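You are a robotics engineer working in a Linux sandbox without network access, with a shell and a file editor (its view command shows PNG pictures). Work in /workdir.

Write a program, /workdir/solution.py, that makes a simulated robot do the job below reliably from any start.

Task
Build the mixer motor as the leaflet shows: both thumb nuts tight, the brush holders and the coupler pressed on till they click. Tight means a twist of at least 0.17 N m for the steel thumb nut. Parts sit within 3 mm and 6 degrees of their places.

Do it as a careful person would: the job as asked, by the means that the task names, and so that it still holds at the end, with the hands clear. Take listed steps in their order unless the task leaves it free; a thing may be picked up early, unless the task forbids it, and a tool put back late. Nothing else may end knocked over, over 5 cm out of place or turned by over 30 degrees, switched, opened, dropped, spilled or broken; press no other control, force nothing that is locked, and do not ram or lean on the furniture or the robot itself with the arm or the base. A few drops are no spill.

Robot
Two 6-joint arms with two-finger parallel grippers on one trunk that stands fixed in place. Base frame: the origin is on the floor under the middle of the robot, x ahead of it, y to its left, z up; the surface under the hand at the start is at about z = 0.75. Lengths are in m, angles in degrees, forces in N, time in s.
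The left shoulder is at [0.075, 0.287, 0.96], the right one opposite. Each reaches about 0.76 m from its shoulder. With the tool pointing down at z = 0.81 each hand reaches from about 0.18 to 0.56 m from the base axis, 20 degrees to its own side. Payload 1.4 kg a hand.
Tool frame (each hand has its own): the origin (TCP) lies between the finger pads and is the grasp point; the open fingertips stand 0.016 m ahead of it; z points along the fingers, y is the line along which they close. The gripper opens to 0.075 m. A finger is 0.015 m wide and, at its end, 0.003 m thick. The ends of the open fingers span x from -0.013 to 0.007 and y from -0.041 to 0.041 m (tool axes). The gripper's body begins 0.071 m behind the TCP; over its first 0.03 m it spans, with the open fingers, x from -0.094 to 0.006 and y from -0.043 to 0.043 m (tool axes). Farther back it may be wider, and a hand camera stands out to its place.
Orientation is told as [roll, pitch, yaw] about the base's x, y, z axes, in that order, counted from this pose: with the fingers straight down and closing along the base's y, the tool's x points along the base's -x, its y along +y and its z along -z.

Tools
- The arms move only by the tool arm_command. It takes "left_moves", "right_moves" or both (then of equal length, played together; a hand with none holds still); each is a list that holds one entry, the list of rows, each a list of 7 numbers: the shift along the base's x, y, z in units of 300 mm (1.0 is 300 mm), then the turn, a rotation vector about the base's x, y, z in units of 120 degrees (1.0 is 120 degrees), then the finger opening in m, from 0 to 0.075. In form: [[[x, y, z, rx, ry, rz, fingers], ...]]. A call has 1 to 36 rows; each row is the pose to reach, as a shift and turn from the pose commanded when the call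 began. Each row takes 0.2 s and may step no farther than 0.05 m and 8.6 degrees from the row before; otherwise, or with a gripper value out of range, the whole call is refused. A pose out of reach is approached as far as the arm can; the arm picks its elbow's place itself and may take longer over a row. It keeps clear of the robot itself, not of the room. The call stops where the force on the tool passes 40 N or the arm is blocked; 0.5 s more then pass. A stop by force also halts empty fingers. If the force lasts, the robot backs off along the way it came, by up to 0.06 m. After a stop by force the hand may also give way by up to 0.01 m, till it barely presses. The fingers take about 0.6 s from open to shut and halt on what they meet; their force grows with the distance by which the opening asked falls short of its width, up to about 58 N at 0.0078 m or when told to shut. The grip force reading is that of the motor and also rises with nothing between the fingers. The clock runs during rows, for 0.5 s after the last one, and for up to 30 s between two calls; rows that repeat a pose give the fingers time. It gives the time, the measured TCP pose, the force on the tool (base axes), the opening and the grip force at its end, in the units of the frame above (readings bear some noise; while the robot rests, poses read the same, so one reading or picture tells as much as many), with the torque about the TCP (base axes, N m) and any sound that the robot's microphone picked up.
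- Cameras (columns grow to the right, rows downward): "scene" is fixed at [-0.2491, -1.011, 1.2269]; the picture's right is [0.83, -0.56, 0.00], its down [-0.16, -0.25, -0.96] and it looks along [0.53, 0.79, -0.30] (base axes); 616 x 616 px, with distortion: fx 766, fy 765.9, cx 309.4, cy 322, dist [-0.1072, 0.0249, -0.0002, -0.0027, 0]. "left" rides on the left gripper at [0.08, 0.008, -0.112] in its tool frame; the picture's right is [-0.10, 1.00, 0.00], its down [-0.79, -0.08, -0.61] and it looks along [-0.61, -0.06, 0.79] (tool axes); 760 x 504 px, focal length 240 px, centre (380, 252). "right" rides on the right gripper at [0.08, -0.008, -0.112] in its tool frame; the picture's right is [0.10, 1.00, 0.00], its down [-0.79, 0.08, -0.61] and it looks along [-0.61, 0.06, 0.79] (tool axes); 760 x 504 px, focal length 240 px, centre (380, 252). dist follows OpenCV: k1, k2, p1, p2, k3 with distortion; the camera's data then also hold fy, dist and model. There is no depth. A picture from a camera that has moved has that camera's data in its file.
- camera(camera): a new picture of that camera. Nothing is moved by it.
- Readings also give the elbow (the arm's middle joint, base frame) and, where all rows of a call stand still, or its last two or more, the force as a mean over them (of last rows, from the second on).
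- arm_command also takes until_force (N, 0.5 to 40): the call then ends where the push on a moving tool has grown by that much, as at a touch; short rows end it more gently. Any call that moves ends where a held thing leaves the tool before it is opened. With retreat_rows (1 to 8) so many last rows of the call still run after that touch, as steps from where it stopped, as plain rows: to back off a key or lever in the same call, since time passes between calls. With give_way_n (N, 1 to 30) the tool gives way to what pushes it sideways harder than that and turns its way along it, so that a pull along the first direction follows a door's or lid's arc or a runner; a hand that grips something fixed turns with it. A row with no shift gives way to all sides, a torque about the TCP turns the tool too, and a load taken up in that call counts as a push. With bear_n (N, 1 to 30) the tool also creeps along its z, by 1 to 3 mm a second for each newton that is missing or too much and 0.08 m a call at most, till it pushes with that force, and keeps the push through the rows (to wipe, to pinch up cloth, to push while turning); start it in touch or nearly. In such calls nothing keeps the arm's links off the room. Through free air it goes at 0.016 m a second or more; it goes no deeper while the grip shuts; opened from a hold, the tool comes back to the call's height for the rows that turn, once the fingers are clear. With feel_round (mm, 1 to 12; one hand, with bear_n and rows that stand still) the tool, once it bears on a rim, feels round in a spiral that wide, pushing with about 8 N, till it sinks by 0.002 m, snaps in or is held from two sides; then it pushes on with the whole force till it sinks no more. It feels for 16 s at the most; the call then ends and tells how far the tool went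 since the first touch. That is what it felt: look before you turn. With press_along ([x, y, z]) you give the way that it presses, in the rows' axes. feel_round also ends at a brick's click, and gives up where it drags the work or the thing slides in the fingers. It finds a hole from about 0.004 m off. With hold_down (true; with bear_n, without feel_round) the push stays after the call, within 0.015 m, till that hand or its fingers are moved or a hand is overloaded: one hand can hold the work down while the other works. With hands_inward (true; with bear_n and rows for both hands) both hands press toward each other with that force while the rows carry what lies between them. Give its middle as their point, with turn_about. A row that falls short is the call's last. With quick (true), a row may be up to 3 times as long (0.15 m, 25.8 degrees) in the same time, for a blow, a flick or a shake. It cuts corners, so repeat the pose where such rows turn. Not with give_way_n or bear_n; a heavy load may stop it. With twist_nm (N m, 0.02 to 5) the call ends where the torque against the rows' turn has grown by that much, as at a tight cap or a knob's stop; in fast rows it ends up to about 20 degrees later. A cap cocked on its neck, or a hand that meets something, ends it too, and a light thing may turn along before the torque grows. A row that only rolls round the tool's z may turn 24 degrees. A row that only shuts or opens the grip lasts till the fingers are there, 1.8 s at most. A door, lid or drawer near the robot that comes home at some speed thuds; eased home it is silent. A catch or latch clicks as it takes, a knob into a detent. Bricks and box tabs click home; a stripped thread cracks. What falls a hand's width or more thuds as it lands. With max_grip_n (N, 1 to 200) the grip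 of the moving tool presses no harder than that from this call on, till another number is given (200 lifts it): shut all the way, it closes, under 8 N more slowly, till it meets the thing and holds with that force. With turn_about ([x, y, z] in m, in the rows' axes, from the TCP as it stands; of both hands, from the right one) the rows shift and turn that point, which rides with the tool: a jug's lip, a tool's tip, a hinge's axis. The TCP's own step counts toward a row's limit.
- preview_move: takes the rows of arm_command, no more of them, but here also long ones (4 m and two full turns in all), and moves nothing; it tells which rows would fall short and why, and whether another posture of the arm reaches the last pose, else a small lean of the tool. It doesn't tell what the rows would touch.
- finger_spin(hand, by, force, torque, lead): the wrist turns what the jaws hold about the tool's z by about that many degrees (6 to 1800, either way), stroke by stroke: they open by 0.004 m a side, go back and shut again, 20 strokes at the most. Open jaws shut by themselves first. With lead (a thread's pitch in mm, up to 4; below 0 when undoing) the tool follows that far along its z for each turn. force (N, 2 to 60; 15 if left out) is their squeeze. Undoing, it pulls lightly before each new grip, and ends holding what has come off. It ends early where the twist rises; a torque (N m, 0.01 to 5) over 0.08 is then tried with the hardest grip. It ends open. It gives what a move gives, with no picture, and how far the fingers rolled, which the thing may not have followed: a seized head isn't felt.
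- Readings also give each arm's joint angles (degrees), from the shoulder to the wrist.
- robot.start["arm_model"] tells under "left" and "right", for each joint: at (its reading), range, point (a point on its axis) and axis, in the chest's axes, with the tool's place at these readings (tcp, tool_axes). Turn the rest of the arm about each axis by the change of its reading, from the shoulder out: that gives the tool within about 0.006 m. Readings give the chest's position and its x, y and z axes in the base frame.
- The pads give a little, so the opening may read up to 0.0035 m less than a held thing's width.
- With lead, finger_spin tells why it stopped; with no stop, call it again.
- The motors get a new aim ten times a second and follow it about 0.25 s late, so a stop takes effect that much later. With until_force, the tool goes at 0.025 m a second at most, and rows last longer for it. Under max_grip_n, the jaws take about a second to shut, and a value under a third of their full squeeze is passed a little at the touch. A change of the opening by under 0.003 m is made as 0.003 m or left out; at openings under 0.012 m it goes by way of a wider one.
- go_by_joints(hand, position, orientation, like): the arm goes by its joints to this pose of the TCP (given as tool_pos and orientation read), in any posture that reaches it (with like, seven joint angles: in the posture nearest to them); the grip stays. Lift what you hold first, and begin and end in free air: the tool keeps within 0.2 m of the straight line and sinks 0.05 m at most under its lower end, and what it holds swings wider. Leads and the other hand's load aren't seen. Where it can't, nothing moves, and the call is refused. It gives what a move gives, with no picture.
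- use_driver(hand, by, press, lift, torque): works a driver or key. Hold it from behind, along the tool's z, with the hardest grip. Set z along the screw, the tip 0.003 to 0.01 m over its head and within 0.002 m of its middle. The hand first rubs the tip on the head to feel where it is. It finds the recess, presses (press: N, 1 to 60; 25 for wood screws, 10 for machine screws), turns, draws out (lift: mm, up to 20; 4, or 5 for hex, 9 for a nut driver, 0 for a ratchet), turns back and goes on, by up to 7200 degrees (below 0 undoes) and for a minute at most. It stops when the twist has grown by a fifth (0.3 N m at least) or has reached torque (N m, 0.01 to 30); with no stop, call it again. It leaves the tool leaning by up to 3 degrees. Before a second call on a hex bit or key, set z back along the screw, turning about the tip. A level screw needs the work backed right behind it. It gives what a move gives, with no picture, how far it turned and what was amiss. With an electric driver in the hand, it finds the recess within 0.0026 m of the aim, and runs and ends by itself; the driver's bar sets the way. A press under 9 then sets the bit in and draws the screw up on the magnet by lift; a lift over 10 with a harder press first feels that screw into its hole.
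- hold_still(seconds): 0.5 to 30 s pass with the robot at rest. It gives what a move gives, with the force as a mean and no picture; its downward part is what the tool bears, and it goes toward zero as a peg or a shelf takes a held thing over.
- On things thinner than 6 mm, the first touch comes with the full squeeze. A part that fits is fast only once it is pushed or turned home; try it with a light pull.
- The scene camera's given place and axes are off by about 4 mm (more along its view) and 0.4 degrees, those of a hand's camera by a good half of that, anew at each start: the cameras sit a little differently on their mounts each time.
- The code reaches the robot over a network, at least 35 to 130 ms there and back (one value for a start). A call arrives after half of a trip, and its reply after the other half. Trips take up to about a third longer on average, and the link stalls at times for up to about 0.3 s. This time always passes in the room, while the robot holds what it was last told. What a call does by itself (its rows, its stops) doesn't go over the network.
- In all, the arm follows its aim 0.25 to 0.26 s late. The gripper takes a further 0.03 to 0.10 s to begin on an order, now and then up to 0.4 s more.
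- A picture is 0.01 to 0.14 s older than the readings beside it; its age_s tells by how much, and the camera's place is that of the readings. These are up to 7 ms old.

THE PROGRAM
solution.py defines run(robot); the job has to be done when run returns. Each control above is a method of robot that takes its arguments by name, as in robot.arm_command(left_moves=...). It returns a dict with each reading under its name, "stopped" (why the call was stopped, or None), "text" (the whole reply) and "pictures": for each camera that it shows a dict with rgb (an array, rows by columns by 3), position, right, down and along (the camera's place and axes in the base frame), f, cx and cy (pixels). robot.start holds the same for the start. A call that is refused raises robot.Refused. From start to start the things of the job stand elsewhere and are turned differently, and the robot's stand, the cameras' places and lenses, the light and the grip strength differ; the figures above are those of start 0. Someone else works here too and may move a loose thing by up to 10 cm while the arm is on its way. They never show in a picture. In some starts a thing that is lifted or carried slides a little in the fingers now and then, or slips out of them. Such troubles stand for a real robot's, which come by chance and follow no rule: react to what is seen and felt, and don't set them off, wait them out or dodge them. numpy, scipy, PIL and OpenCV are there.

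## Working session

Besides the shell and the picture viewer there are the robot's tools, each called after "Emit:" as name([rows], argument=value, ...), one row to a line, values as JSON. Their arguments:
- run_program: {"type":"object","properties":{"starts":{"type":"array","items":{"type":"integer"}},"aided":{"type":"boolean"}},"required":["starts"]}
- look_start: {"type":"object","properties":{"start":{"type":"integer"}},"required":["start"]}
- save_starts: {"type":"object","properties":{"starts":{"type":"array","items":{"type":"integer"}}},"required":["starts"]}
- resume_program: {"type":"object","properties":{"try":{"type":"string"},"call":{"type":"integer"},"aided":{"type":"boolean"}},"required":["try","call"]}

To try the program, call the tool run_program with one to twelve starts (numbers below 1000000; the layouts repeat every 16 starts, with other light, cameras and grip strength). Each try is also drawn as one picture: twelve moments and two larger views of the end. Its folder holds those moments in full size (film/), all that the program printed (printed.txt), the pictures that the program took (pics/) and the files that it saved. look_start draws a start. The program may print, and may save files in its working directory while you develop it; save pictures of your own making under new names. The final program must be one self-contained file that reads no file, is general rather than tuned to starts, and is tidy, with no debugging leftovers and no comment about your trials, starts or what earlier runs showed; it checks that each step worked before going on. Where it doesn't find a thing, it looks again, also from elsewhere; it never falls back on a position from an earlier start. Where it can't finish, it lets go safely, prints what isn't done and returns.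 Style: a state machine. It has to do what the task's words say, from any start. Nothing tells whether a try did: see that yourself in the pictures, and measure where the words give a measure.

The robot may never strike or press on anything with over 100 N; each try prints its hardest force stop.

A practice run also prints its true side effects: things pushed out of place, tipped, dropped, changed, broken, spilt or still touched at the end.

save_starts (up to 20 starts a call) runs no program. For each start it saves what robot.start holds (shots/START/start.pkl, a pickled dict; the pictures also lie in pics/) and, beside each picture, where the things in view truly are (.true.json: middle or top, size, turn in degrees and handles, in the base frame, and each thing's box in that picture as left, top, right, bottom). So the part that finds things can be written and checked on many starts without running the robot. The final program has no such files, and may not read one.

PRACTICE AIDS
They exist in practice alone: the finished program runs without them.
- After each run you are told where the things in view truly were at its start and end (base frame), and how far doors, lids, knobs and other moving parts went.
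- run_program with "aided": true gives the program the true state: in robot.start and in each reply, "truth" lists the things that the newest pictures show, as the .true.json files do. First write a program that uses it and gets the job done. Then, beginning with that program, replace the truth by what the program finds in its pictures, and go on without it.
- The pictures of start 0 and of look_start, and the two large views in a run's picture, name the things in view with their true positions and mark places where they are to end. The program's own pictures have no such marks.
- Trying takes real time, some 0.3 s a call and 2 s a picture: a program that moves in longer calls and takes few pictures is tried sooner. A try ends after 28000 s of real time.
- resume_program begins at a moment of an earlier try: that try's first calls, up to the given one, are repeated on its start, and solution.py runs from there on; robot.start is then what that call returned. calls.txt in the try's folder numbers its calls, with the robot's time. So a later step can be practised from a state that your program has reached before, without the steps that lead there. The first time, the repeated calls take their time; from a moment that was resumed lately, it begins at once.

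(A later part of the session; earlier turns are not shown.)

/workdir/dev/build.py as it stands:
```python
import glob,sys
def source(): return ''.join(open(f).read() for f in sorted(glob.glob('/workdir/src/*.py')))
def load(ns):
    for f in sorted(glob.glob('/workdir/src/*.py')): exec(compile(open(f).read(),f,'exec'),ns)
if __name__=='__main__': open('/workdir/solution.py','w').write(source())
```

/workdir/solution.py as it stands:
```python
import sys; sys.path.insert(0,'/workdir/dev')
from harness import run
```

```bash
cd /workdir && cat src/d_arm.py src/e_view.py src/f_calibrate.py
```

```text
# ---------------------------------------------------------------- arm kinematics

SIDES = {"left": 1, "right": -1}
DOWN = np.diag([-1.0, 1.0, -1.0])       # tool axes with the fingers straight down
SHOULDER_OUT, UPPER_ARM, FOREARM, WRIST_LINK = 0.02, 0.264, 0.2523, 0.0739
WRIST_TO_TCP = np.array([0.044, 0.0, 0.1664])
WIDEST = 0.075


def arm_root(hand):
    return np.array([0.06, 0.3 * SIDES[hand], 0.96])


def tool_axes(yaw, pitch=0.0, lean=0.0):
    """Fingers down, turned by yaw; pitch lowers the hand camera, lean rolls sideways."""
    return about("z", yaw) @ about("y", -np.asarray(pitch)) @ about("x", lean) @ DOWN


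def joints_for(hand, T):
    """Swing, upper arm and forearm elevation, pitch, lean and roll in degrees. Out of reach, the arm is stretched."""
    R = T[..., :3, :3]
    wrist = T[..., :3, 3] - R @ WRIST_TO_TCP - arm_root(hand)
    swing = angle(wrist[..., 1], wrist[..., 0])
    R = about("z", -swing) @ R
    pitch = angle(R[..., 0, 2], -R[..., 2, 2])
    lean = np.degrees(np.arcsin(np.clip(R[..., 1, 2], -1, 1)))
    roll = angle(-R[..., 1, 0], R[..., 1, 1])
    out = length(wrist[..., :2]) - SHOULDER_OUT - WRIST_LINK * np.sin(np.radians(pitch))
    up = wrist[..., 2] + WRIST_LINK * np.cos(np.radians(pitch))
    span = np.hypot(out, up)
    fold = (span ** 2 + UPPER_ARM ** 2 - FOREARM ** 2) / (2 * span * UPPER_ARM)
    upper = np.arctan2(up, out) + np.arccos(np.clip(fold, -1, 1))
    fore = angle(up - UPPER_ARM * np.sin(upper), out - UPPER_ARM * np.cos(upper))
    return np.stack([swing, np.degrees(upper), fore, pitch, lean, roll], -1)


def chain(hand, q):
    """The tool pose, and the places of shoulder, elbow, forearm's end and wrist."""
    swing, upper, fore, pitch, lean, roll = np.moveaxis(q, -1, 0)
    plane = about("z", swing)
    points = [arm_root(hand) + SHOULDER_OUT * plane[..., 0]]
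    for link, elevation in ((UPPER_ARM, upper), (FOREARM, fore), (WRIST_LINK, pitch - 90)):
        points.append(points[-1] + link * (plane @ about("y", -elevation))[..., 0])
    R = tool_axes(swing, pitch, lean) @ about("z", -roll)
    return pose(R, points[-1] + R @ WRIST_TO_TCP), np.stack(points, -2)


def joint_room(q):
    """Degrees left to the nearest joint limit; negative where the pose cannot be had."""
    swing, upper, fore, pitch, lean, roll = np.moveaxis(q, -1, 0)
    room = np.stack([100 - np.abs(swing), 135 - upper, (upper - fore - 8) / 2, 161 - upper + fore,
                     88 - np.abs(76.24 + fore - pitch), 88 - np.abs(lean), 118 - np.abs(roll)])
    return room.min(0)


def camera_mount(hand):
    side = SIDES[hand]
    along, right = unit(np.array([-0.08, -0.008 * side, 0.104])), unit(np.array([-0.1 * side, 1, 0]))
    return pose(np.c_[right, np.cross(along, right), along], [0.08, 0.008 * side, -0.1115])


# ---------------------------------------------------------------- the gripper's bulk (tool axes)

def finger_corners(profile):
    """The finger on the +y side, shut; it thickens from the tip to its root."""
    return np.array([(x, y, z) for x, z in profile for y in (0, np.interp(-z, [-16, 8, 56], [3, 6, 25.5]))]) * MM


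def box_corners(x0, x1, half_y, z0, z1):
    return np.array([(x, y, z) for x in (x0, x1) for y in (-half_y, half_y) for z in (z0, z1)]) * MM


FINGER = [finger_corners([(6.5, 16), (-5, 16), (-30, -11), (6.5, -11)]),
          finger_corners([(6.5, -8), (-27, -8), (-38, -20), (-38, -68), (6.5, -68), (6.5, -56), (-38, -56)]),
          finger_corners([(-36, -18), (-96, -51), (-96, -68), (-36, -68), (-36, -56)])]
BODY = [box_corners(-94, 6, 47, -101, -68), box_corners(-75, -13, 31, -200, -100)]
CAMERA = [box_corners(72, 105, 24, -140, -106), box_corners(-15, 75, 12, -132, -114)]


def gripper_pieces(opening):
    fingers = [(piece + [0, opening / 2, 0]) * [1, side, 1] for side in (1, -1) for piece in FINGER]
    return fingers + BODY


@lru_cache(maxsize=None)
def gripper_solids(opening_mm):
    return [half_spaces(piece) for piece in gripper_pieces(opening_mm * MM)]


# ---------------------------------------------------------------- what the readings miss

class Calibration:
    """Joint offsets, sag, and the errors of an arm's root and camera mount (degrees and mm)."""

    USUAL = np.r_[np.zeros(6), 0.04, 0.04, 0.45, 0.82, 0, 0, 0.5, 0, -0.8, 0, np.zeros(6)]
    SPREAD = np.r_[0.3, 0.6, 0.7, 2.3, 1.5, 2.8, 0.015, 0.02, 0.15, 0.1,
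                   0.5, 0.5, 0.9, 0.2, 0.35, 0.3, 1.7, 1.5, 2.0, 0.2, 0.2, 0.2]

    def __init__(self, hand, values=USUAL):
        self.hand, self.values = hand, values
        anchor = pose(DOWN, [0.39, 0.3 * SIDES[hand], 0.88])        # mid-reach, where the read position is right
        q = joints_for(hand, anchor)
        self.usual_bend = self.bend(q)
        self.root = (nudged(pose(position=anchor[:3, 3]), values[10:16] * STEP)
                     @ pose(position=-chain(hand, q + self.usual_bend)[0][:3, 3]))
        self.mount = nudged(camera_mount(hand), values[16:22] * STEP)

    def bend(self, q):
        """By how much the true joints differ from the read ones."""
        T, points = chain(self.hand, q)
        plane = about("z", q[..., 0])
        hand_middle = T[..., :3, 3] + T[..., :3, :3] @ [-0.035, 0, -0.09]
        out = (np.concatenate([points, hand_middle[..., None, :]], -2) * plane[..., None, :, 0]).sum(-1)
        weights = np.array([0, 11.8, 8.8, 3.9, 7.8])
        loads = [-(out[..., k + 1:] - out[..., k, None]) @ weights[k + 1:] for k in range(3)]
        lean_axis = (plane @ about("y", -q[..., 3]))[..., 0]
        loads.append((np.cross(hand_middle - points[..., 3, :], -weights[-1] * UP) * lean_axis).sum(-1))
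        bend = np.broadcast_to(self.values[:6], q.shape).copy()
        bend[..., 1:5] += np.stack(loads, -1) * self.values[6:10]
        bend[..., 1:4] = np.cumsum(bend[..., 1:4], -1)
        return bend

    def tool_at(self, q):
        """The true tool pose at these read joints."""
        return self.root @ chain(self.hand, q + self.bend(q))[0]

    def joints_for(self, T):
        """The joints to be read with the tool truly at T."""
        true = joints_for(self.hand, inverse(self.root) @ T)
        return true - self.bend(true - self.bend(true))

    def rough_joints(self, T):
        """As joints_for, but quick for many poses."""
        return joints_for(self.hand, inverse(self.root) @ T) - self.usual_bend


# ---------------------------------------------------------------- pictures

TONE_SCALE = 8000.0
TONES = (np.log(np.arange(256) + 30.0) * TONE_SCALE).astype(np.uint16)
VIEW_SLACK = np.array([0.4, 0.45, 0.3, 0.06, 0.06, 0.12])       # mm and degrees that a calibration leaves open


class View:
    """A picture of a hand camera, with the place that it was taken from."""

    def __init__(self, picture, calibration, joints, opening):
        self.rgb = np.ascontiguousarray(picture["rgb"], np.uint8)
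        self.focal, self.centre = picture["f"], np.array([picture["cx"], picture["cy"]]) - 0.5
        self.hand, self.joints, self.opening = calibration.hand, joints, opening
        self.mount = calibration.mount
        self.camera = calibration.tool_at(joints) @ self.mount

    @property
    def eye(self):
        return self.camera[:3, 3]

    @property
    def tool(self):
        return self.camera @ inverse(self.mount)

    def local(self, points):
        return (points - self.eye) @ self.camera[:3, :3]

    def project(self, points):
        local = self.local(points)
        return self.focal * local[..., :2] / np.maximum(local[..., 2:], 0.005) + self.centre

    def slopes(self, points):
        """How the pixels of points move when these are shifted: [point, pixel axis, base axis]."""
        local = self.local(points)
        depth = np.maximum(local[:, 2], 0.005)[:, None, None]
        axes = self.camera[:3, :3].T
        return self.focal * (axes[:2] - local[:, :2, None] / depth * axes[2]) / depth

    def rays(self, pixels):
        return np.c_[(pixels - self.centre) / self.focal, np.ones(len(pixels))] @ self.camera[:3, :3].T

    def covers(self, points):
        pixels = self.project(points)
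        size = np.array(self.rgb.shape[1::-1])
        return (self.local(points)[..., 2] > 0.02) & (pixels > 3).all(-1) & (pixels < size - 4).all(-1)

    def sees(self, points):
        """In the picture and beside the gripper."""
        seen = self.covers(points)
        pixels = self.project(points[seen]).astype(int)
        seen[seen] = self.open_field[pixels[:, 1], pixels[:, 0]] > 0
        return seen

    def behind(self, points, things):
        """Which points the gripper or one of the things hides."""
        to_tool = inverse(self.tool)
        out = hidden(self.mount[:3, 3], carry(to_tool, points), gripper_solids(round(self.opening / MM)), -1.0 * MM)
        for thing in things:
            to_thing = inverse(thing.pose)
            out |= hidden(carry(to_thing, self.eye), carry(to_thing, points), thing.kind.shape.solids, -0.3 * MM)
        return out

    @cached_property
    def open_field(self):
        mask = np.full(self.rgb.shape[:2], 255, np.uint8)
        for piece in gripper_pieces(self.opening):
            corners = self.project(carry(self.tool, np.maximum(piece, [-1, -1, -0.15])))
            cv2.fillConvexPoly(mask, cv2.convexHull(corners.round().astype(np.int32)), 0)
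        return cv2.erode(mask, np.ones((15, 15), np.uint8))

    @cached_property
    def tones(self):
        return cv2.GaussianBlur(TONES[self.rgb], (0, 0), 0.6)

    @cached_property
    def edgels(self):
        """Pixel, normal (as an angle) and weight of every point on an edge."""
        gx, gy = (cv2.Scharr(self.tones, cv2.CV_32F, *d, scale=1 / 16 / TONE_SCALE) for d in ((1, 0), (0, 1)))
        total = np.ones((1, 3), np.float32) / 3
        xx, yy, xy = (cv2.transform(term, total) for term in (gx * gx, gy * gy, gx * gy))
        strength = np.sqrt(np.hypot(xx - yy, 2 * xy))
        floor = max(0.03, 3 * np.median(strength[::5, ::5]))
        rows, columns = np.nonzero(strength[1:-1, 1:-1] > floor)
        at = rows + 1, columns + 1
        normal = 0.5 * np.arctan2(2 * xy[at], xx[at] - yy[at])
        pixels, across = np.c_[at[1], at[0]].astype(np.float32), np.c_[np.cos(normal), np.sin(normal)]
        before, here, after = sample(strength, pixels - across), strength[at], sample(strength, pixels + across)
        ridge = (here > before) & (here >= after)
        pixels += across * (0.5 * (before - after) / np.minimum(before + after - 2 * here, -1e-6))[:, None]
        weight = here ** 2 / (here ** 2 + (2 * floor) ** 2)
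        return pixels[ridge], normal[ridge], weight[ridge]

    @cached_property
    def edge_field(self):
        """Per pixel, the edges near it as a vector at twice their normal's angle."""
        return gather(*self.edgels, self.rgb.shape[:2], 1.0)

    def colours(self, points):
        return sample(self.rgb, self.project(points)).astype(float)


def sample(image, pixels):
    flat = pixels.reshape(-1, 2).astype(np.float32)
    padded = np.zeros((-(-(len(flat) + 1) // 256) * 256, 2), np.float32)
    padded[:len(flat)] = flat
    values = cv2.remap(image, padded.reshape(-1, 256, 2), None, cv2.INTER_LINEAR, borderMode=cv2.BORDER_REPLICATE)
    return values.reshape((-1,) + image.shape[2:])[:len(flat)].reshape(pixels.shape[:-1] + image.shape[2:])


def gather(spots, normal, weight, size, blur):
    """Edge points as a field of doubled-angle vectors; a clear line gives length 1."""
    corner = np.floor(spots).astype(int)
    keep = (corner >= 0).all(1) & (corner < np.array(size[::-1]) - 1).all(1)
    corner, share, normal, weight = corner[keep], (spots - corner)[keep], normal[keep], weight[keep]
    index = (corner[:, 1] * size[1] + corner[:, 0])[:, None] + [0, 1, size[1], size[1] + 1]
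    x, y = share.T
    shares = np.c_[(1 - y) * (1 - x), (1 - y) * x, y * (1 - x), y * x]
    field = np.dstack([np.bincount(index.ravel(), (shares * (weight * wave(2 * normal))[:, None]).ravel(),
                                   size[0] * size[1]).reshape(size) for wave in (np.cos, np.sin)])
    return cv2.GaussianBlur(field.astype(np.float32), (0, 0), blur) * float(np.sqrt(2 * np.pi * (blur ** 2 + 1 / 6)))


# ---------------------------------------------------------------- calibration from the survey's pictures

def find_tracks(views):
    """Spots seen in several views: view index, spot index and pixel of each sighting."""
    sift = cv2.SIFT_create(1100, contrastThreshold=0.012, enable_precise_upscale=True)
    pixels, looks = [], []
    for view in views:
        keys, look = sift.detectAndCompute(cv2.cvtColor(view.rgb, cv2.COLOR_RGB2GRAY), view.open_field)
        pixels.append(np.array([key.pt for key in keys]).reshape(-1, 2))
        looks.append(np.sqrt(look / look.sum(1, keepdims=True)) if keys else np.zeros((0, 128), np.float32))
    first = np.cumsum([0] + [len(p) for p in pixels])
    rays = [unit(view.rays(p)) for view, p in zip(views, pixels)]
    links = [np.zeros((0, 2), int)]
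    for i, j in zip(*np.triu_indices(len(views), 1)):
        if length(views[i].eye - views[j].eye) > 0.45 or min(len(pixels[i]), len(pixels[j])) < 12:
            continue
        likeness = looks[i] @ looks[j].T
        a, b = np.arange(len(likeness)), likeness.argmax(1)
        mutual, best = likeness.argmax(0)[b] == a, likeness[a, b]
        likeness[a, b] = 0
        meet = np.abs(np.cross(rays[i], rays[j][b]) @ unit(views[j].eye - views[i].eye)) < 0.13
        keep = mutual & meet & (1 - best < 0.6 * (1 - likeness.max(1)))
        if keep.sum() >= 12:
            a, b = a[keep], b[keep]
            flat = [(pixels[k][m] - views[k].centre) / views[k].focal for k, m in ((i, a), (j, b))]
            fits = cv2.findEssentialMat(*flat, np.eye(3), cv2.RANSAC, 0.99, 0.8 / views[i].focal, 200)[1]
            if fits is not None and fits.sum() >= 10:
                links.append(np.c_[a + first[i], b + first[j]][fits.ravel() > 0])
    links = np.vstack(links)
    spot = connected_components(sparse.coo_matrix((np.ones(len(links)), links.T), (first[-1],) * 2), False)[1]
    seen_in = np.repeat(np.arange(len(views)), np.diff(first))
    view_count = np.bincount(np.unique(np.c_[spot, seen_in], axis=0)[:, 0])
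    keep = ((view_count >= 2) & (view_count >= 0.85 * np.bincount(spot)))[spot]
    return seen_in[keep], np.unique(spot[keep], return_inverse=True)[1], np.vstack(pixels)[keep]


def summed(index, values, count):
    return (sparse.csr_matrix((np.ones(len(index)), (index, np.arange(len(index)))), (count, len(index)))
            @ values.reshape(len(index), -1)).reshape((count,) + values.shape[1:])


def adjust_cameras(views, calibrations, information, pull):
    """One Gauss-Newton step on the views' places and the arms' calibrations, given what the pictures ask
    of the places (in mm and degrees). Returns the places' steps."""
    count, size = 6 * len(views), len(Calibration.SPREAD)
    H, g = np.zeros((count + 2 * size,) * 2), np.zeros(count + 2 * size)
    H[:count, :count], g[:count] = information, pull
    columns = {hand: count + k * size + np.arange(size) for k, hand in enumerate(SIDES)}
    for hand, own in columns.items():
        values = calibrations[hand].values
        H[own, own] += Calibration.SPREAD ** -2
        g[own] += (Calibration.USUAL - values) / Calibration.SPREAD ** 2
        taken = [i for i, view in enumerate(views) if view.hand == hand]
        if not taken:
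            continue
        joints = np.array([views[i].joints for i in taken])
        trials = [Calibration(hand, values + step) for step in np.vstack([np.zeros(size), 1e-3 * np.eye(size)])]
        expected, *varied = (trial.tool_at(joints) @ trial.mount for trial in trials)
        slopes = np.stack([gap(expected, other) / STEP * 1e3 for other in varied], -1)
        misses = gap(expected, np.array([views[i].camera for i in taken])) / STEP
        for i, slope, miss in zip(taken, slopes, misses):
            J, used = np.c_[-np.eye(6), slope] / VIEW_SLACK[:, None], np.r_[6 * i + np.arange(6), own]
            H[np.ix_(used, used)] += J.T @ J
            g[used] += J.T @ (miss / VIEW_SLACK)
    step = np.linalg.solve(H, g)
    for hand, own in columns.items():
        calibrations[hand] = Calibration(hand, calibrations[hand].values + step[own])
    steps = step[:count].reshape(-1, 6)
    for view, own in zip(views, steps):
        view.camera, view.mount = nudged(view.camera, own * STEP), calibrations[view.hand].mount
    return steps


def calibrate_by_spots(views, calibrations):
    """Bundle adjustment on textured spots. Returns the well-known spots, and what they tell of the views' places."""
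    seen_in, spot, pixels = find_tracks(views)
    count, groups = spot.max() + 1, [seen_in == i for i in range(len(views))]
    block_rows = 6 * seen_in[:, None, None] + np.arange(6)[:, None] + np.zeros(3, int)
    block_columns = 3 * spot[:, None, None] + np.arange(3) + np.zeros((6, 1), int)

    def blocks(values):
        return sparse.csr_matrix((values.ravel(), (block_rows.ravel(), block_columns.ravel())),
                                 (6 * len(views), 3 * count))

    def each(function, values):
        return np.concatenate([function(view, values[group]) for view, group in zip(views, groups)])

    for tolerance in (12, 5, 2, 1, 0.7, 0.7):
        eyes, rays = np.array([view.eye for view in views])[seen_in], unit(each(View.rays, pixels))
        across = np.eye(3) - rays[:, :, None] * rays[:, None] + 1e-6 * np.eye(3)
        nearest = across @ (eyes + rays)[..., None]
        places = np.linalg.solve(summed(spot, across, count), summed(spot, nearest, count))[..., 0]
        for _ in range(3):
            points = places[spot]
            miss = pixels - each(View.project, points)
            weight = (each(View.local, points)[:, 2] > 0.05) / (1 + (length(miss) / tolerance) ** 2) / tolerance ** 2
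            to_point = each(View.slopes, points) * MM
            arms = (points - np.array([view.eye for view in views])[seen_in]) / MM
            to_view = -np.dstack([to_point, np.cross(arms[:, None], to_point) * np.radians(1)])
            point_T, view_T = (np.swapaxes(J, 1, 2) * weight[:, None, None] for J in (to_point, to_view))
            V = summed(spot, point_T @ to_point, count) + 1e-5 * np.eye(3)
            point_pull = summed(spot, point_T @ miss[..., None], count)[..., 0]
            V, link = np.linalg.inv(V), view_T @ to_point
            W, Y = blocks(link), blocks(link @ V[spot])
            information = (sparse.block_diag(summed(seen_in, view_T @ to_view, len(views))) - Y @ W.T).toarray()
            pull = summed(seen_in, view_T @ miss[..., None], len(views)).ravel() - Y @ point_pull.ravel()
            steps = adjust_cameras(views, calibrations, information, pull)
            places += (V @ (point_pull - (W.T @ steps.ravel()).reshape(-1, 3))[..., None])[..., 0] * MM
    agree = np.bincount(spot, length(miss) < 1.0)
    sure = (agree >= np.maximum(2, 0.7 * np.bincount(spot))) & (np.trace(V, axis1=1, axis2=2) < 5 ** 2)
    return places[sure], (information, pull - information @ steps.ravel())
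```

```bash
cd /workdir && python3 dev/build.py && cp solution.py dev/solution_047.py && cp -r src dev/src_047 && awk 'length>120{print FILENAME": "FNR": "length}' solution.py; python3 -m pyflakes solution.py 2>&1 | head; python3 -c "import solution; print('ok')"; grep -n "open(\|pickle\|truth\|start [0-9]\|print(" solution.py; wc -l solution.py; rm -rf __pycache__
```

```text
python3.13: No module named pyflakes
ok
2161:            print(f"Setback in {self.state.name}: {trouble}")
2624:                print(f"Setback in FINISH: {trouble}")
2626:        print("Not done: " + ", ".join(left) if left else "The motor is built.")
2633 solution.py
```

Emit:
run_program(starts=[130,131,132,133,134,135,136,137])

```text
start 130: the program ran to its end; ended at 1296 s after 730 calls; force stops 0; side effects: none; picture: runs/047_start130/film.png
truly, at the start (base frame, m): motor frame middle [0.41, 0.037, 0.804], turned -96.0 degrees; ball bearing middle [0.447, 0.344, 0.755], turned 143.0 degrees; ball bearing middle [0.234, -0.092, 0.755], turned -29.0 degrees; long brass pillar middle [0.486, 0.206, 0.769], turned -89.0 degrees; short blue pillar middle [0.334, 0.023, 0.76], turned 97.0 degrees; long brass pillar middle [0.254, -0.004, 0.769], turned -25.0 degrees; short blue pillar middle [0.272, -0.297, 0.76], turned 68.0 degrees; stator middle [0.236, 0.163, 0.766], turned 111.0 degrees; armature middle [0.374, -0.083, 0.811], turned -154.0 degrees; bearing bridge middle [0.402, 0.19, 0.756], turned 15.0 degrees; cooling fan middle [0.338, 0.374, 0.759], turned 93.0 degrees; brush holder middle [0.462, -0.356, 0.758], turned -41.0 degrees; steel thumb nut middle [0.495, 0.061, 0.757], turned -114.0 degrees; brush holder middle [0.368, -0.302, 0.758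], turned -130.0 degrees; steel thumb nut middle [0.273, -0.172, 0.757], turned -178.0 degrees; black coupler middle [0.324, 0.29, 0.759], turned 113.0 degrees
truly, at the end (base frame, m): motor frame middle [0.371, 0.046, 0.804], turned -121.0 degrees; ball bearing middle [0.37, 0.047, 0.774], turned 152.0 degrees; long brass pillar middle [0.392, 0.08, 0.783], turned -102.0 degrees; short blue pillar middle [0.391, 0.081, 0.832], turned 83.0 degrees; long brass pillar middle [0.351, 0.012, 0.783], turned 22.0 degrees; stator middle [0.37, 0.046, 0.812], turned 59.0 degrees; armature middle [0.37, 0.047, 0.829], turned -111.0 degrees; bearing bridge middle [0.371, 0.046, 0.848], turned 59.0 degrees; cooling fan middle [0.371, 0.046, 0.869], turned 87.0 degrees; brush holder middle [0.347, 0.06, 0.782], turned 60.0 degrees; steel thumb nut middle [0.351, 0.012, 0.857], turned 141.0 degrees; brush holder middle [0.395, 0.032, 0.782], turned -121.0 degrees; steel thumb nut middle [0.391, 0.081, 0.857], turned 177.0 degrees; black coupler middle [0.37, 0.047, 0.888], turned 116.0 degrees; peg board middle [0.445, -0.175, 0.761], turned -90.0 degrees
The motor is built.

start 131: the program ran to its end; ended at 1235 s after 699 calls; force stops 0; side effects: none; picture: runs/047_start131/film.png
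truly, at the start (base frame, m): motor frame middle [0.455, -0.031, 0.804], turned -84.0 degrees; ball bearing middle [0.391, 0.082, 0.755], turned 142.0 degrees; ball bearing middle [0.324, 0.063, 0.755], turned -69.0 degrees; long brass pillar middle [0.565, -0.241, 0.769], turned 42.0 degrees; short blue pillar middle [0.323, -0.125, 0.76], turned -21.0 degrees; long brass pillar middle [0.279, -0.122, 0.769], turned -111.0 degrees; short blue pillar middle [0.536, 0.011, 0.76], turned -49.0 degrees; stator middle [0.34, -0.032, 0.766], turned -110.0 degrees; armature middle [0.321, -0.299, 0.811], turned 93.0 degrees; bearing bridge middle [0.407, 0.196, 0.756], turned 149.0 degrees; cooling fan middle [0.43, 0.321, 0.759], turned 113.0 degrees; brush holder middle [0.477, 0.107, 0.758], turned 69.0 degrees; steel thumb nut middle [0.396, -0.23, 0.757], turned -135.0 degrees; brush holder middle [0.429, -0.138, 0.758], turned 128.0 degrees; steel thumb nut middle [0.484, -0.413, 0.757], turned 52.0 degrees; black coupler middle [0.28, 0.195, 0.759], turned 46.0 degrees
truly, at the end (base frame, m): motor frame middle [0.383, -0.027, 0.804], turned -60.0 degrees; ball bearing middle [0.383, -0.028, 0.855], turned 139.0 degrees; ball bearing middle [0.383, -0.027, 0.774], turned 105.0 degrees; long brass pillar middle [0.363, 0.008, 0.783], turned 66.0 degrees; short blue pillar middle [0.363, 0.008, 0.832], turned 38.0 degrees; long brass pillar middle [0.404, -0.061, 0.783], turned -83.0 degrees; short blue pillar middle [0.402, -0.061, 0.832], turned -56.0 degrees; stator middle [0.382, -0.027, 0.812], turned -60.0 degrees; armature middle [0.383, -0.027, 0.829], turned 38.0 degrees; bearing bridge middle [0.383, -0.028, 0.848], turned 119.0 degrees; cooling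 fan middle [0.383, -0.028, 0.869], turned 60.0 degrees; steel thumb nut middle [0.363, 0.008, 0.857], turned 18.0 degrees; brush holder middle [0.359, -0.041, 0.783], turned 120.0 degrees; steel thumb nut middle [0.403, -0.061, 0.857], turned 2.0 degrees; black coupler middle [0.383, -0.027, 0.888], turned 152.0 degrees; peg board middle [0.495, -0.225, 0.761], turned -90.0 degrees
The motor is built.

start 132: the program ran to its end; ended at 1349 s after 753 calls; force stops 0; side effects: none; picture: runs/047_start132/film.png
truly, at the start (base frame, m): motor frame middle [0.505, -0.095, 0.804], turned 88.0 degrees; ball bearing middle [0.422, 0.105, 0.755], turned 98.0 degrees; ball bearing middle [0.508, 0.088, 0.755], turned 171.0 degrees; long brass pillar middle [0.519, -0.25, 0.777], turned 62.0 degrees; short blue pillar middle [0.578, -0.342, 0.76], turned -109.0 degrees; long brass pillar middle [0.611, -0.177, 0.769], turned 140.0 degrees; short blue pillar middle [0.601, -0.267, 0.76], turned -141.0 degrees; stator middle [0.358, -0.116, 0.766], turned 29.0 degrees; armature middle [0.375, -0.289, 0.811], turned -117.0 degrees; bearing bridge middle [0.535, 0.281, 0.756], turned -14.0 degrees; cooling fan middle [0.56, 0.153, 0.759], turned 178.0 degrees; brush holder middle [0.6, -0.112, 0.758], turned -74.0 degrees; steel thumb nut middle [0.474, 0.025, 0.757], turned 165.0 degrees; brush holder middle [0.404, 0.019, 0.758], turned -154.0 degrees; steel thumb nut middle [0.415, -0.322, 0.757], turned 123.0 degrees; black coupler middle [0.587, 0.017, 0.759], turned -178.0 degrees
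truly, at the end (base frame, m): motor frame middle [0.379, -0.098, 0.804], turned 64.0 degrees; ball bearing middle [0.378, -0.098, 0.774], turned 96.0 degrees; ball bearing middle [0.378, -0.098, 0.855], turned 170.0 degrees; long brass pillar middle [0.361, -0.134, 0.783], turned 134.0 degrees; short blue pillar middle [0.361, -0.134, 0.832], turned 170.0 degrees; stator middle [0.378, -0.098, 0.812], turned -116.0 degrees; armature middle [0.378, -0.098, 0.829], turned -113.0 degrees; bearing bridge middle [0.378, -0.098, 0.848], turned -116.0 degrees; cooling fan middle [0.378, -0.098, 0.869], turned 154.0 degrees; brush holder middle [0.353, -0.086, 0.783], turned 65.0 degrees; steel thumb nut middle [0.361, -0.135, 0.857], turned -18.0 degrees; brush holder middle [0.404, -0.111, 0.782], turned 64.0 degrees; steel thumb nut middle [0.396, -0.062, 0.857], turned -91.0 degrees; black coupler middle [0.378, -0.098, 0.888], turned -168.0 degrees; peg board middle [0.501, -0.3, 0.761], turned -89.0 degrees; casing middle [0.612, 0.54, 0.759], turned -95.0 degrees
Setback in PICK: the fan does not lie as it was thought to
The motor is built.

start 133: the program ran to its end; ended at 1361 s after 780 calls; force stops 0; side effects: none; picture: runs/047_start133/film.png
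truly, at the start (base frame, m): motor frame middle [0.56, 0.125, 0.804], turned -179.0 degrees; ball bearing middle [0.56, 0.343, 0.755], turned 117.0 degrees; ball bearing middle [0.638, 0.009, 0.755], turned 16.0 degrees; long brass pillar middle [0.373, 0.0, 0.769], turned -147.0 degrees; short blue pillar middle [0.419, 0.029, 0.76], turned 110.0 degrees; long brass pillar middle [0.475, -0.273, 0.769], turned 160.0 degrees; short blue pillar middle [0.429, -0.277, 0.76], turned -160.0 degrees; stator middle [0.41, 0.267, 0.766], turned -104.0 degrees; armature middle [0.466, -0.112, 0.811], turned 115.0 degrees; bearing bridge middle [0.56, 0.256, 0.756], turned 88.0 degrees; cooling fan middle [0.551, 0.483, 0.759], turned 172.0 degrees; brush holder middle [0.641, 0.267, 0.758], turned 149.0 degrees; steel thumb nut middle [0.529, -0.039, 0.757], turned -139.0 degrees; brush holder middle [0.415, -0.191, 0.758], turned 86.0 degrees; steel thumb nut middle [0.656, -0.228, 0.757], turned -168.0 degrees; black coupler middle [0.513, 0.019, 0.759], turned -62.0 degrees
truly, at the end (base frame, m): motor frame middle [0.449, 0.143, 0.804], turned -173.0 degrees; ball bearing middle [0.449, 0.142, 0.774], turned 117.0 degrees; ball bearing middle [0.449, 0.142, 0.855], turned 82.0 degrees; long brass pillar middle [0.41, 0.138, 0.783], turned -137.0 degrees; short blue pillar middle [0.409, 0.137, 0.832], turned 44.0 degrees; stator middle [0.448, 0.142, 0.812], turned -174.0 degrees; armature middle [0.449, 0.142, 0.829], turned 112.0 degrees; bearing bridge middle [0.449, 0.142, 0.848], turned 7.0 degrees; cooling fan middle [0.449, 0.142, 0.869], turned 160.0 degrees; brush holder middle [0.446, 0.17, 0.783], turned -173.0 degrees; steel thumb nut middle [0.489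, 0.147, 0.857], turned -114.0 degrees; steel thumb nut middle [0.409, 0.138, 0.857], turned 67.0 degrees; black coupler middle [0.449, 0.142, 0.888], turned -36.0 degrees
Setback in BRING: the left hand was stopped: stopped in row 6 (left hand): the held thing left the tool; the commanded pose is now the measured one
The motor is built.

start 134: the program ran to its end; ended at 1342 s after 791 calls; force stops 0; side effects: none; picture: runs/047_start134/film.png
truly, at the start (base frame, m): motor frame middle [0.601, 0.037, 0.804], turned 94.0 degrees; ball bearing middle [0.479, 0.414, 0.755], turned -59.0 degrees; ball bearing middle [0.524, 0.334, 0.755], turned -112.0 degrees; long brass pillar middle [0.478, 0.061, 0.769], turned -84.0 degrees; short blue pillar middle [0.476, -0.156, 0.76], turned -16.0 degrees; long brass pillar middle [0.509, -0.004, 0.769], turned -167.0 degrees; short blue pillar middle [0.644, -0.257, 0.76], turned 177.0 degrees; stator middle [0.558, 0.227, 0.766], turned -50.0 degrees; armature middle [0.429, -0.242, 0.811], turned -76.0 degrees; bearing bridge middle [0.388, 0.07, 0.756], turned 100.0 degrees; cooling fan middle [0.624, 0.329, 0.759], turned -83.0 degrees; brush holder middle [0.499, -0.226, 0.758], turned 150.0 degrees; steel thumb nut middle [0.521, -0.142, 0.757], turned 77.0 degrees; brush holder middle [0.374, -0.248, 0.758], turned -155.0 degrees; steel thumb nut middle [0.475, 0.114, 0.757], turned 156.0 degrees; black coupler middle [0.452, 0.186, 0.759], turned -156.0 degrees
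truly, at the end (base frame, m): motor frame middle [0.433, -0.051, 0.804], turned 119.0 degrees; ball bearing middle [0.434, -0.051, 0.774], turned 65.0 degrees; ball bearing middle [0.434, -0.051, 0.855], turned -151.0 degrees; long brass pillar middle [0.453, -0.087, 0.783], turned -83.0 degrees; short blue pillar middle [0.452, -0.086, 0.832], turned -38.0 degrees; long brass pillar middle [0.414, -0.016, 0.783], turned -79.0 degrees; short blue pillar middle [0.414, -0.016, 0.832], turned -165.0 degrees; stator middle [0.433, -0.05, 0.812], turned -62.0 degrees; armature middle [0.434, -0.051, 0.829], turned -42.0 degrees; bearing bridge middle [0.434, -0.052, 0.848], turned 118.0 degrees; cooling fan middle [0.434, -0.051, 0.869], turned -124.0 degrees; steel thumb nut middle [0.414, -0.016, 0.857], turned -147.0 degrees; brush holder middle [0.409, -0.065, 0.782], turned 118.0 degrees; steel thumb nut middle [0.452, -0.086, 0.857], turned 169.0 degrees; black coupler middle [0.434, -0.051, 0.888], turned -49.0 degrees
The motor is built.

start 135: the program ran to its end; ended at 1228 s after 664 calls; force stops 0; side effects: none; picture: runs/047_start135/film.png
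truly, at the start (base frame, m): motor frame middle [0.367, -0.063, 0.804], turned 41.0 degrees; ball bearing middle [0.404, 0.313, 0.755], turned -7.0 degrees; ball bearing middle [0.45, 0.12, 0.755], turned 18.0 degrees; long brass pillar middle [0.308, 0.069, 0.769], turned -54.0 degrees; short blue pillar middle [0.29, -0.353, 0.76], turned 157.0 degrees; long brass pillar middle [0.454, -0.316, 0.769], turned 35.0 degrees; short blue pillar middle [0.34, -0.274, 0.76], turned 137.0 degrees; stator middle [0.338, 0.144, 0.766], turned -163.0 degrees; armature middle [0.309, -0.203, 0.811], turned 16.0 degrees; bearing bridge middle [0.208, -0.029, 0.756], turned 43.0 degrees; cooling fan middle [0.196, 0.13, 0.759], turned -66.0 degrees; brush holder middle [0.45, -0.246, 0.758], turned -165.0 degrees; steel thumb nut middle [0.452, -0.194, 0.757], turned 95.0 degrees; brush holder middle [0.314, -0.473, 0.758], turned -68.0 degrees; steel thumb nut middle [0.253, -0.227, 0.757], turned 34.0 degrees; black coupler middle [0.431, 0.177, 0.759], turned 72.0 degrees
truly, at the end (base frame, m): motor frame middle [0.366, -0.063, 0.804], turned 41.0 degrees; ball bearing middle [0.366, -0.063, 0.855], turned 124.0 degrees; ball bearing middle [0.366, -0.063, 0.774], turned -10.0 degrees; long brass pillar middle [0.337, -0.089, 0.783], turned -75.0 degrees; short blue pillar middle [0.397, -0.037, 0.832], turned 142.0 degrees; long brass pillar middle [0.396, -0.036, 0.783], turned 44.0 degrees; short blue pillar middle [0.337, -0.089, 0.832], turned -171.0 degrees; stator middle [0.366, -0.062, 0.812], turned -139.0 degrees; armature middle [0.366, -0.063, 0.829], turned 33.0 degrees; bearing bridge middle [0.367, -0.063, 0.848], turned 41.0 degrees; cooling fan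 middle [0.366, -0.063, 0.869], turned -44.0 degrees; brush holder middle [0.348, -0.042, 0.783], turned -139.0 degrees; steel thumb nut middle [0.336, -0.089, 0.857], turned 18.0 degrees; brush holder middle [0.385, -0.084, 0.782], turned -138.0 degrees; steel thumb nut middle [0.396, -0.036, 0.857], turned 176.0 degrees; black coupler middle [0.366, -0.063, 0.888], turned 5.0 degrees
Setback in PICK: the brush holder does not lie as it was thought to
Setback in PICK: the fan does not lie as it was thought to
The motor is built.

start 136: the program ran to its end; ended at 1312 s after 696 calls; force stops 0; side effects: none; picture: runs/047_start136/film.png
truly, at the start (base frame, m): motor frame middle [0.457, 0.093, 0.804], turned -1.0 degrees; ball bearing middle [0.275, 0.144, 0.755], turned -81.0 degrees; ball bearing middle [0.277, 0.278, 0.755], turned 145.0 degrees; long brass pillar middle [0.363, -0.06, 0.769], turned -92.0 degrees; short blue pillar middle [0.355, 0.11, 0.76], turned 33.0 degrees; long brass pillar middle [0.319, -0.1, 0.769], turned 34.0 degrees; short blue pillar middle [0.454, -0.043, 0.76], turned -79.0 degrees; stator middle [0.498, 0.392, 0.766], turned -62.0 degrees; armature middle [0.381, -0.111, 0.811], turned 146.0 degrees; bearing bridge middle [0.384, 0.237, 0.756], turned -113.0 degrees; cooling fan middle [0.486, 0.278, 0.759], turned -78.0 degrees; brush holder middle [0.317, 0.038, 0.758], turned -142.0 degrees; steel thumb nut middle [0.512, -0.343, 0.757], turned 37.0 degrees; brush holder middle [0.551, -0.188, 0.758], turned -178.0 degrees; steel thumb nut middle [0.398, 0.01, 0.757], turned 118.0 degrees; black coupler middle [0.343, 0.394, 0.759], turned 19.0 degrees
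truly, at the end (base frame, m): motor frame middle [0.39, 0.094, 0.804], turned -28.0 degrees; ball bearing middle [0.391, 0.094, 0.855], turned -78.0 degrees; ball bearing middle [0.391, 0.094, 0.774], turned 124.0 degrees; long brass pillar middle [0.426, 0.076, 0.783], turned -92.0 degrees; short blue pillar middle [0.425, 0.076, 0.832], turned 43.0 degrees; long brass pillar middle [0.356, 0.113, 0.783], turned 111.0 degrees; short blue pillar middle [0.356, 0.114, 0.832], turned 137.0 degrees; stator middle [0.39, 0.094, 0.812], turned 151.0 degrees; armature middle [0.39, 0.094, 0.829], turned 156.0 degrees; bearing bridge middle [0.391, 0.094, 0.848], turned 151.0 degrees; cooling fan middle [0.39, 0.094, 0.869], turned -119.0 degrees; brush holder middle [0.377, 0.07, 0.783], turned -28.0 degrees; steel thumb nut middle [0.355, 0.113, 0.857], turned 146.0 degrees; steel thumb nut middle [0.426, 0.076, 0.857], turned -88.0 degrees; black coupler middle [0.39, 0.094, 0.888], turned 45.0 degrees; peg board middle [0.495, -0.175, 0.761], turned -90.0 degrees
The motor is built.

start 137: the program ran to its end; ended at 1449 s after 813 calls; force stops 0; side effects: none; picture: runs/047_start137/film.png
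truly, at the start (base frame, m): motor frame middle [0.525, -0.003, 0.804], turned 180.0 degrees; ball bearing middle [0.41, -0.077, 0.755], turned 44.0 degrees; ball bearing middle [0.38, 0.135, 0.755], turned -65.0 degrees; long brass pillar middle [0.615, -0.352, 0.769], turned 138.0 degrees; short blue pillar middle [0.407, -0.023, 0.76], turned -90.0 degrees; long brass pillar middle [0.479, -0.365, 0.769], turned 57.0 degrees; short blue pillar middle [0.34, -0.064, 0.76], turned -29.0 degrees; stator middle [0.354, 0.395, 0.766], turned 14.0 degrees; armature middle [0.348, -0.205, 0.811], turned -38.0 degrees; bearing bridge middle [0.54, 0.269, 0.756], turned -104.0 degrees; cooling fan middle [0.373, 0.274, 0.759], turned -12.0 degrees; brush holder middle [0.512, 0.086, 0.758], turned -17.0 degrees; steel thumb nut middle [0.475, -0.292, 0.757], turned -76.0 degrees; brush holder middle [0.584, 0.132, 0.758], turned -46.0 degrees; steel thumb nut middle [0.604, -0.237, 0.757], turned -1.0 degrees; black coupler middle [0.594, 0.37, 0.759], turned 50.0 degrees
truly, at the end (base frame, m): motor frame middle [0.389, 0.043, 0.804], turned -138.0 degrees; ball bearing middle [0.389, 0.042, 0.774], turned 12.0 degrees; ball bearing middle [0.388, 0.042, 0.855], turned -108.0 degrees; short blue pillar middle [0.36, 0.016, 0.832], turned -148.0 degrees; long brass pillar middle [0.36, 0.016, 0.783], turned 82.0 degrees; stator middle [0.389, 0.042, 0.812], turned 42.0 degrees; armature middle [0.389, 0.042, 0.829], turned -169.0 degrees; bearing bridge middle [0.389, 0.042, 0.848], turned -138.0 degrees; cooling fan middle [0.389, 0.041, 0.869], turned -18.0 degrees; brush holder middle [0.37, 0.063, 0.783], turned -137.0 degrees; steel thumb nut middle [0.419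, 0.07, 0.857], turned -39.0 degrees; brush holder middle [0.408, 0.022, 0.783], turned 42.0 degrees; steel thumb nut middle [0.36, 0.016, 0.857], turned -62.0 degrees; black coupler middle [0.389, 0.042, 0.888], turned 3.0 degrees
Setback in BRING: the right hand was stopped: stopped in row 4 (right hand): the held thing left the tool; the commanded pose is now the measured one
The motor is built.
```

```bash
cd /workdir && cat dev/lastpics.py && python3 dev/lastpics.py 047; ls runs/047_start130 runs/047_start130/film; grep -c "" runs/047_start130/calls.txt; grep -i "snap\|click" runs/047_start130/calls.txt | head
```

```text
import sys,glob,cv2,numpy as np
run=sys.argv[1];ims=[]
for d in sorted(glob.glob(f'/workdir/runs/{run}_start*'),key=lambda d:int(d.split('start')[-1])):
    f=sorted((f for f in glob.glob(d+'/pics/*.png') if 'scene' not in f),key=lambda f:int(f.split('/')[-1].split('_')[0]))[-1]
    im=cv2.imread(f)[60:400,210:550];im=np.ascontiguousarray(im);cv2.putText(im,d.split('start')[-1],(5,20),0,.7,(0,255,255),2);ims.append(im)
ims+=[np.zeros_like(ims[0])]*(-len(ims)%4)
cv2.imwrite('/workdir/dev/last.png',np.vstack([np.hstack(ims[i:i+4]) for i in range(0,len(ims),4)]))
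runs/047_start130:
calls.txt
film
film.png
pics
printed.txt
solution.py

runs/047_start130/film:
00_0s.png
01_38s.png
02_76s.png
03_149s.png
04_216s.png
05_306s.png
06_425s.png
07_589s.png
08_771s.png
09_958s.png
10_1122s.png
11_1296s.png
730
```

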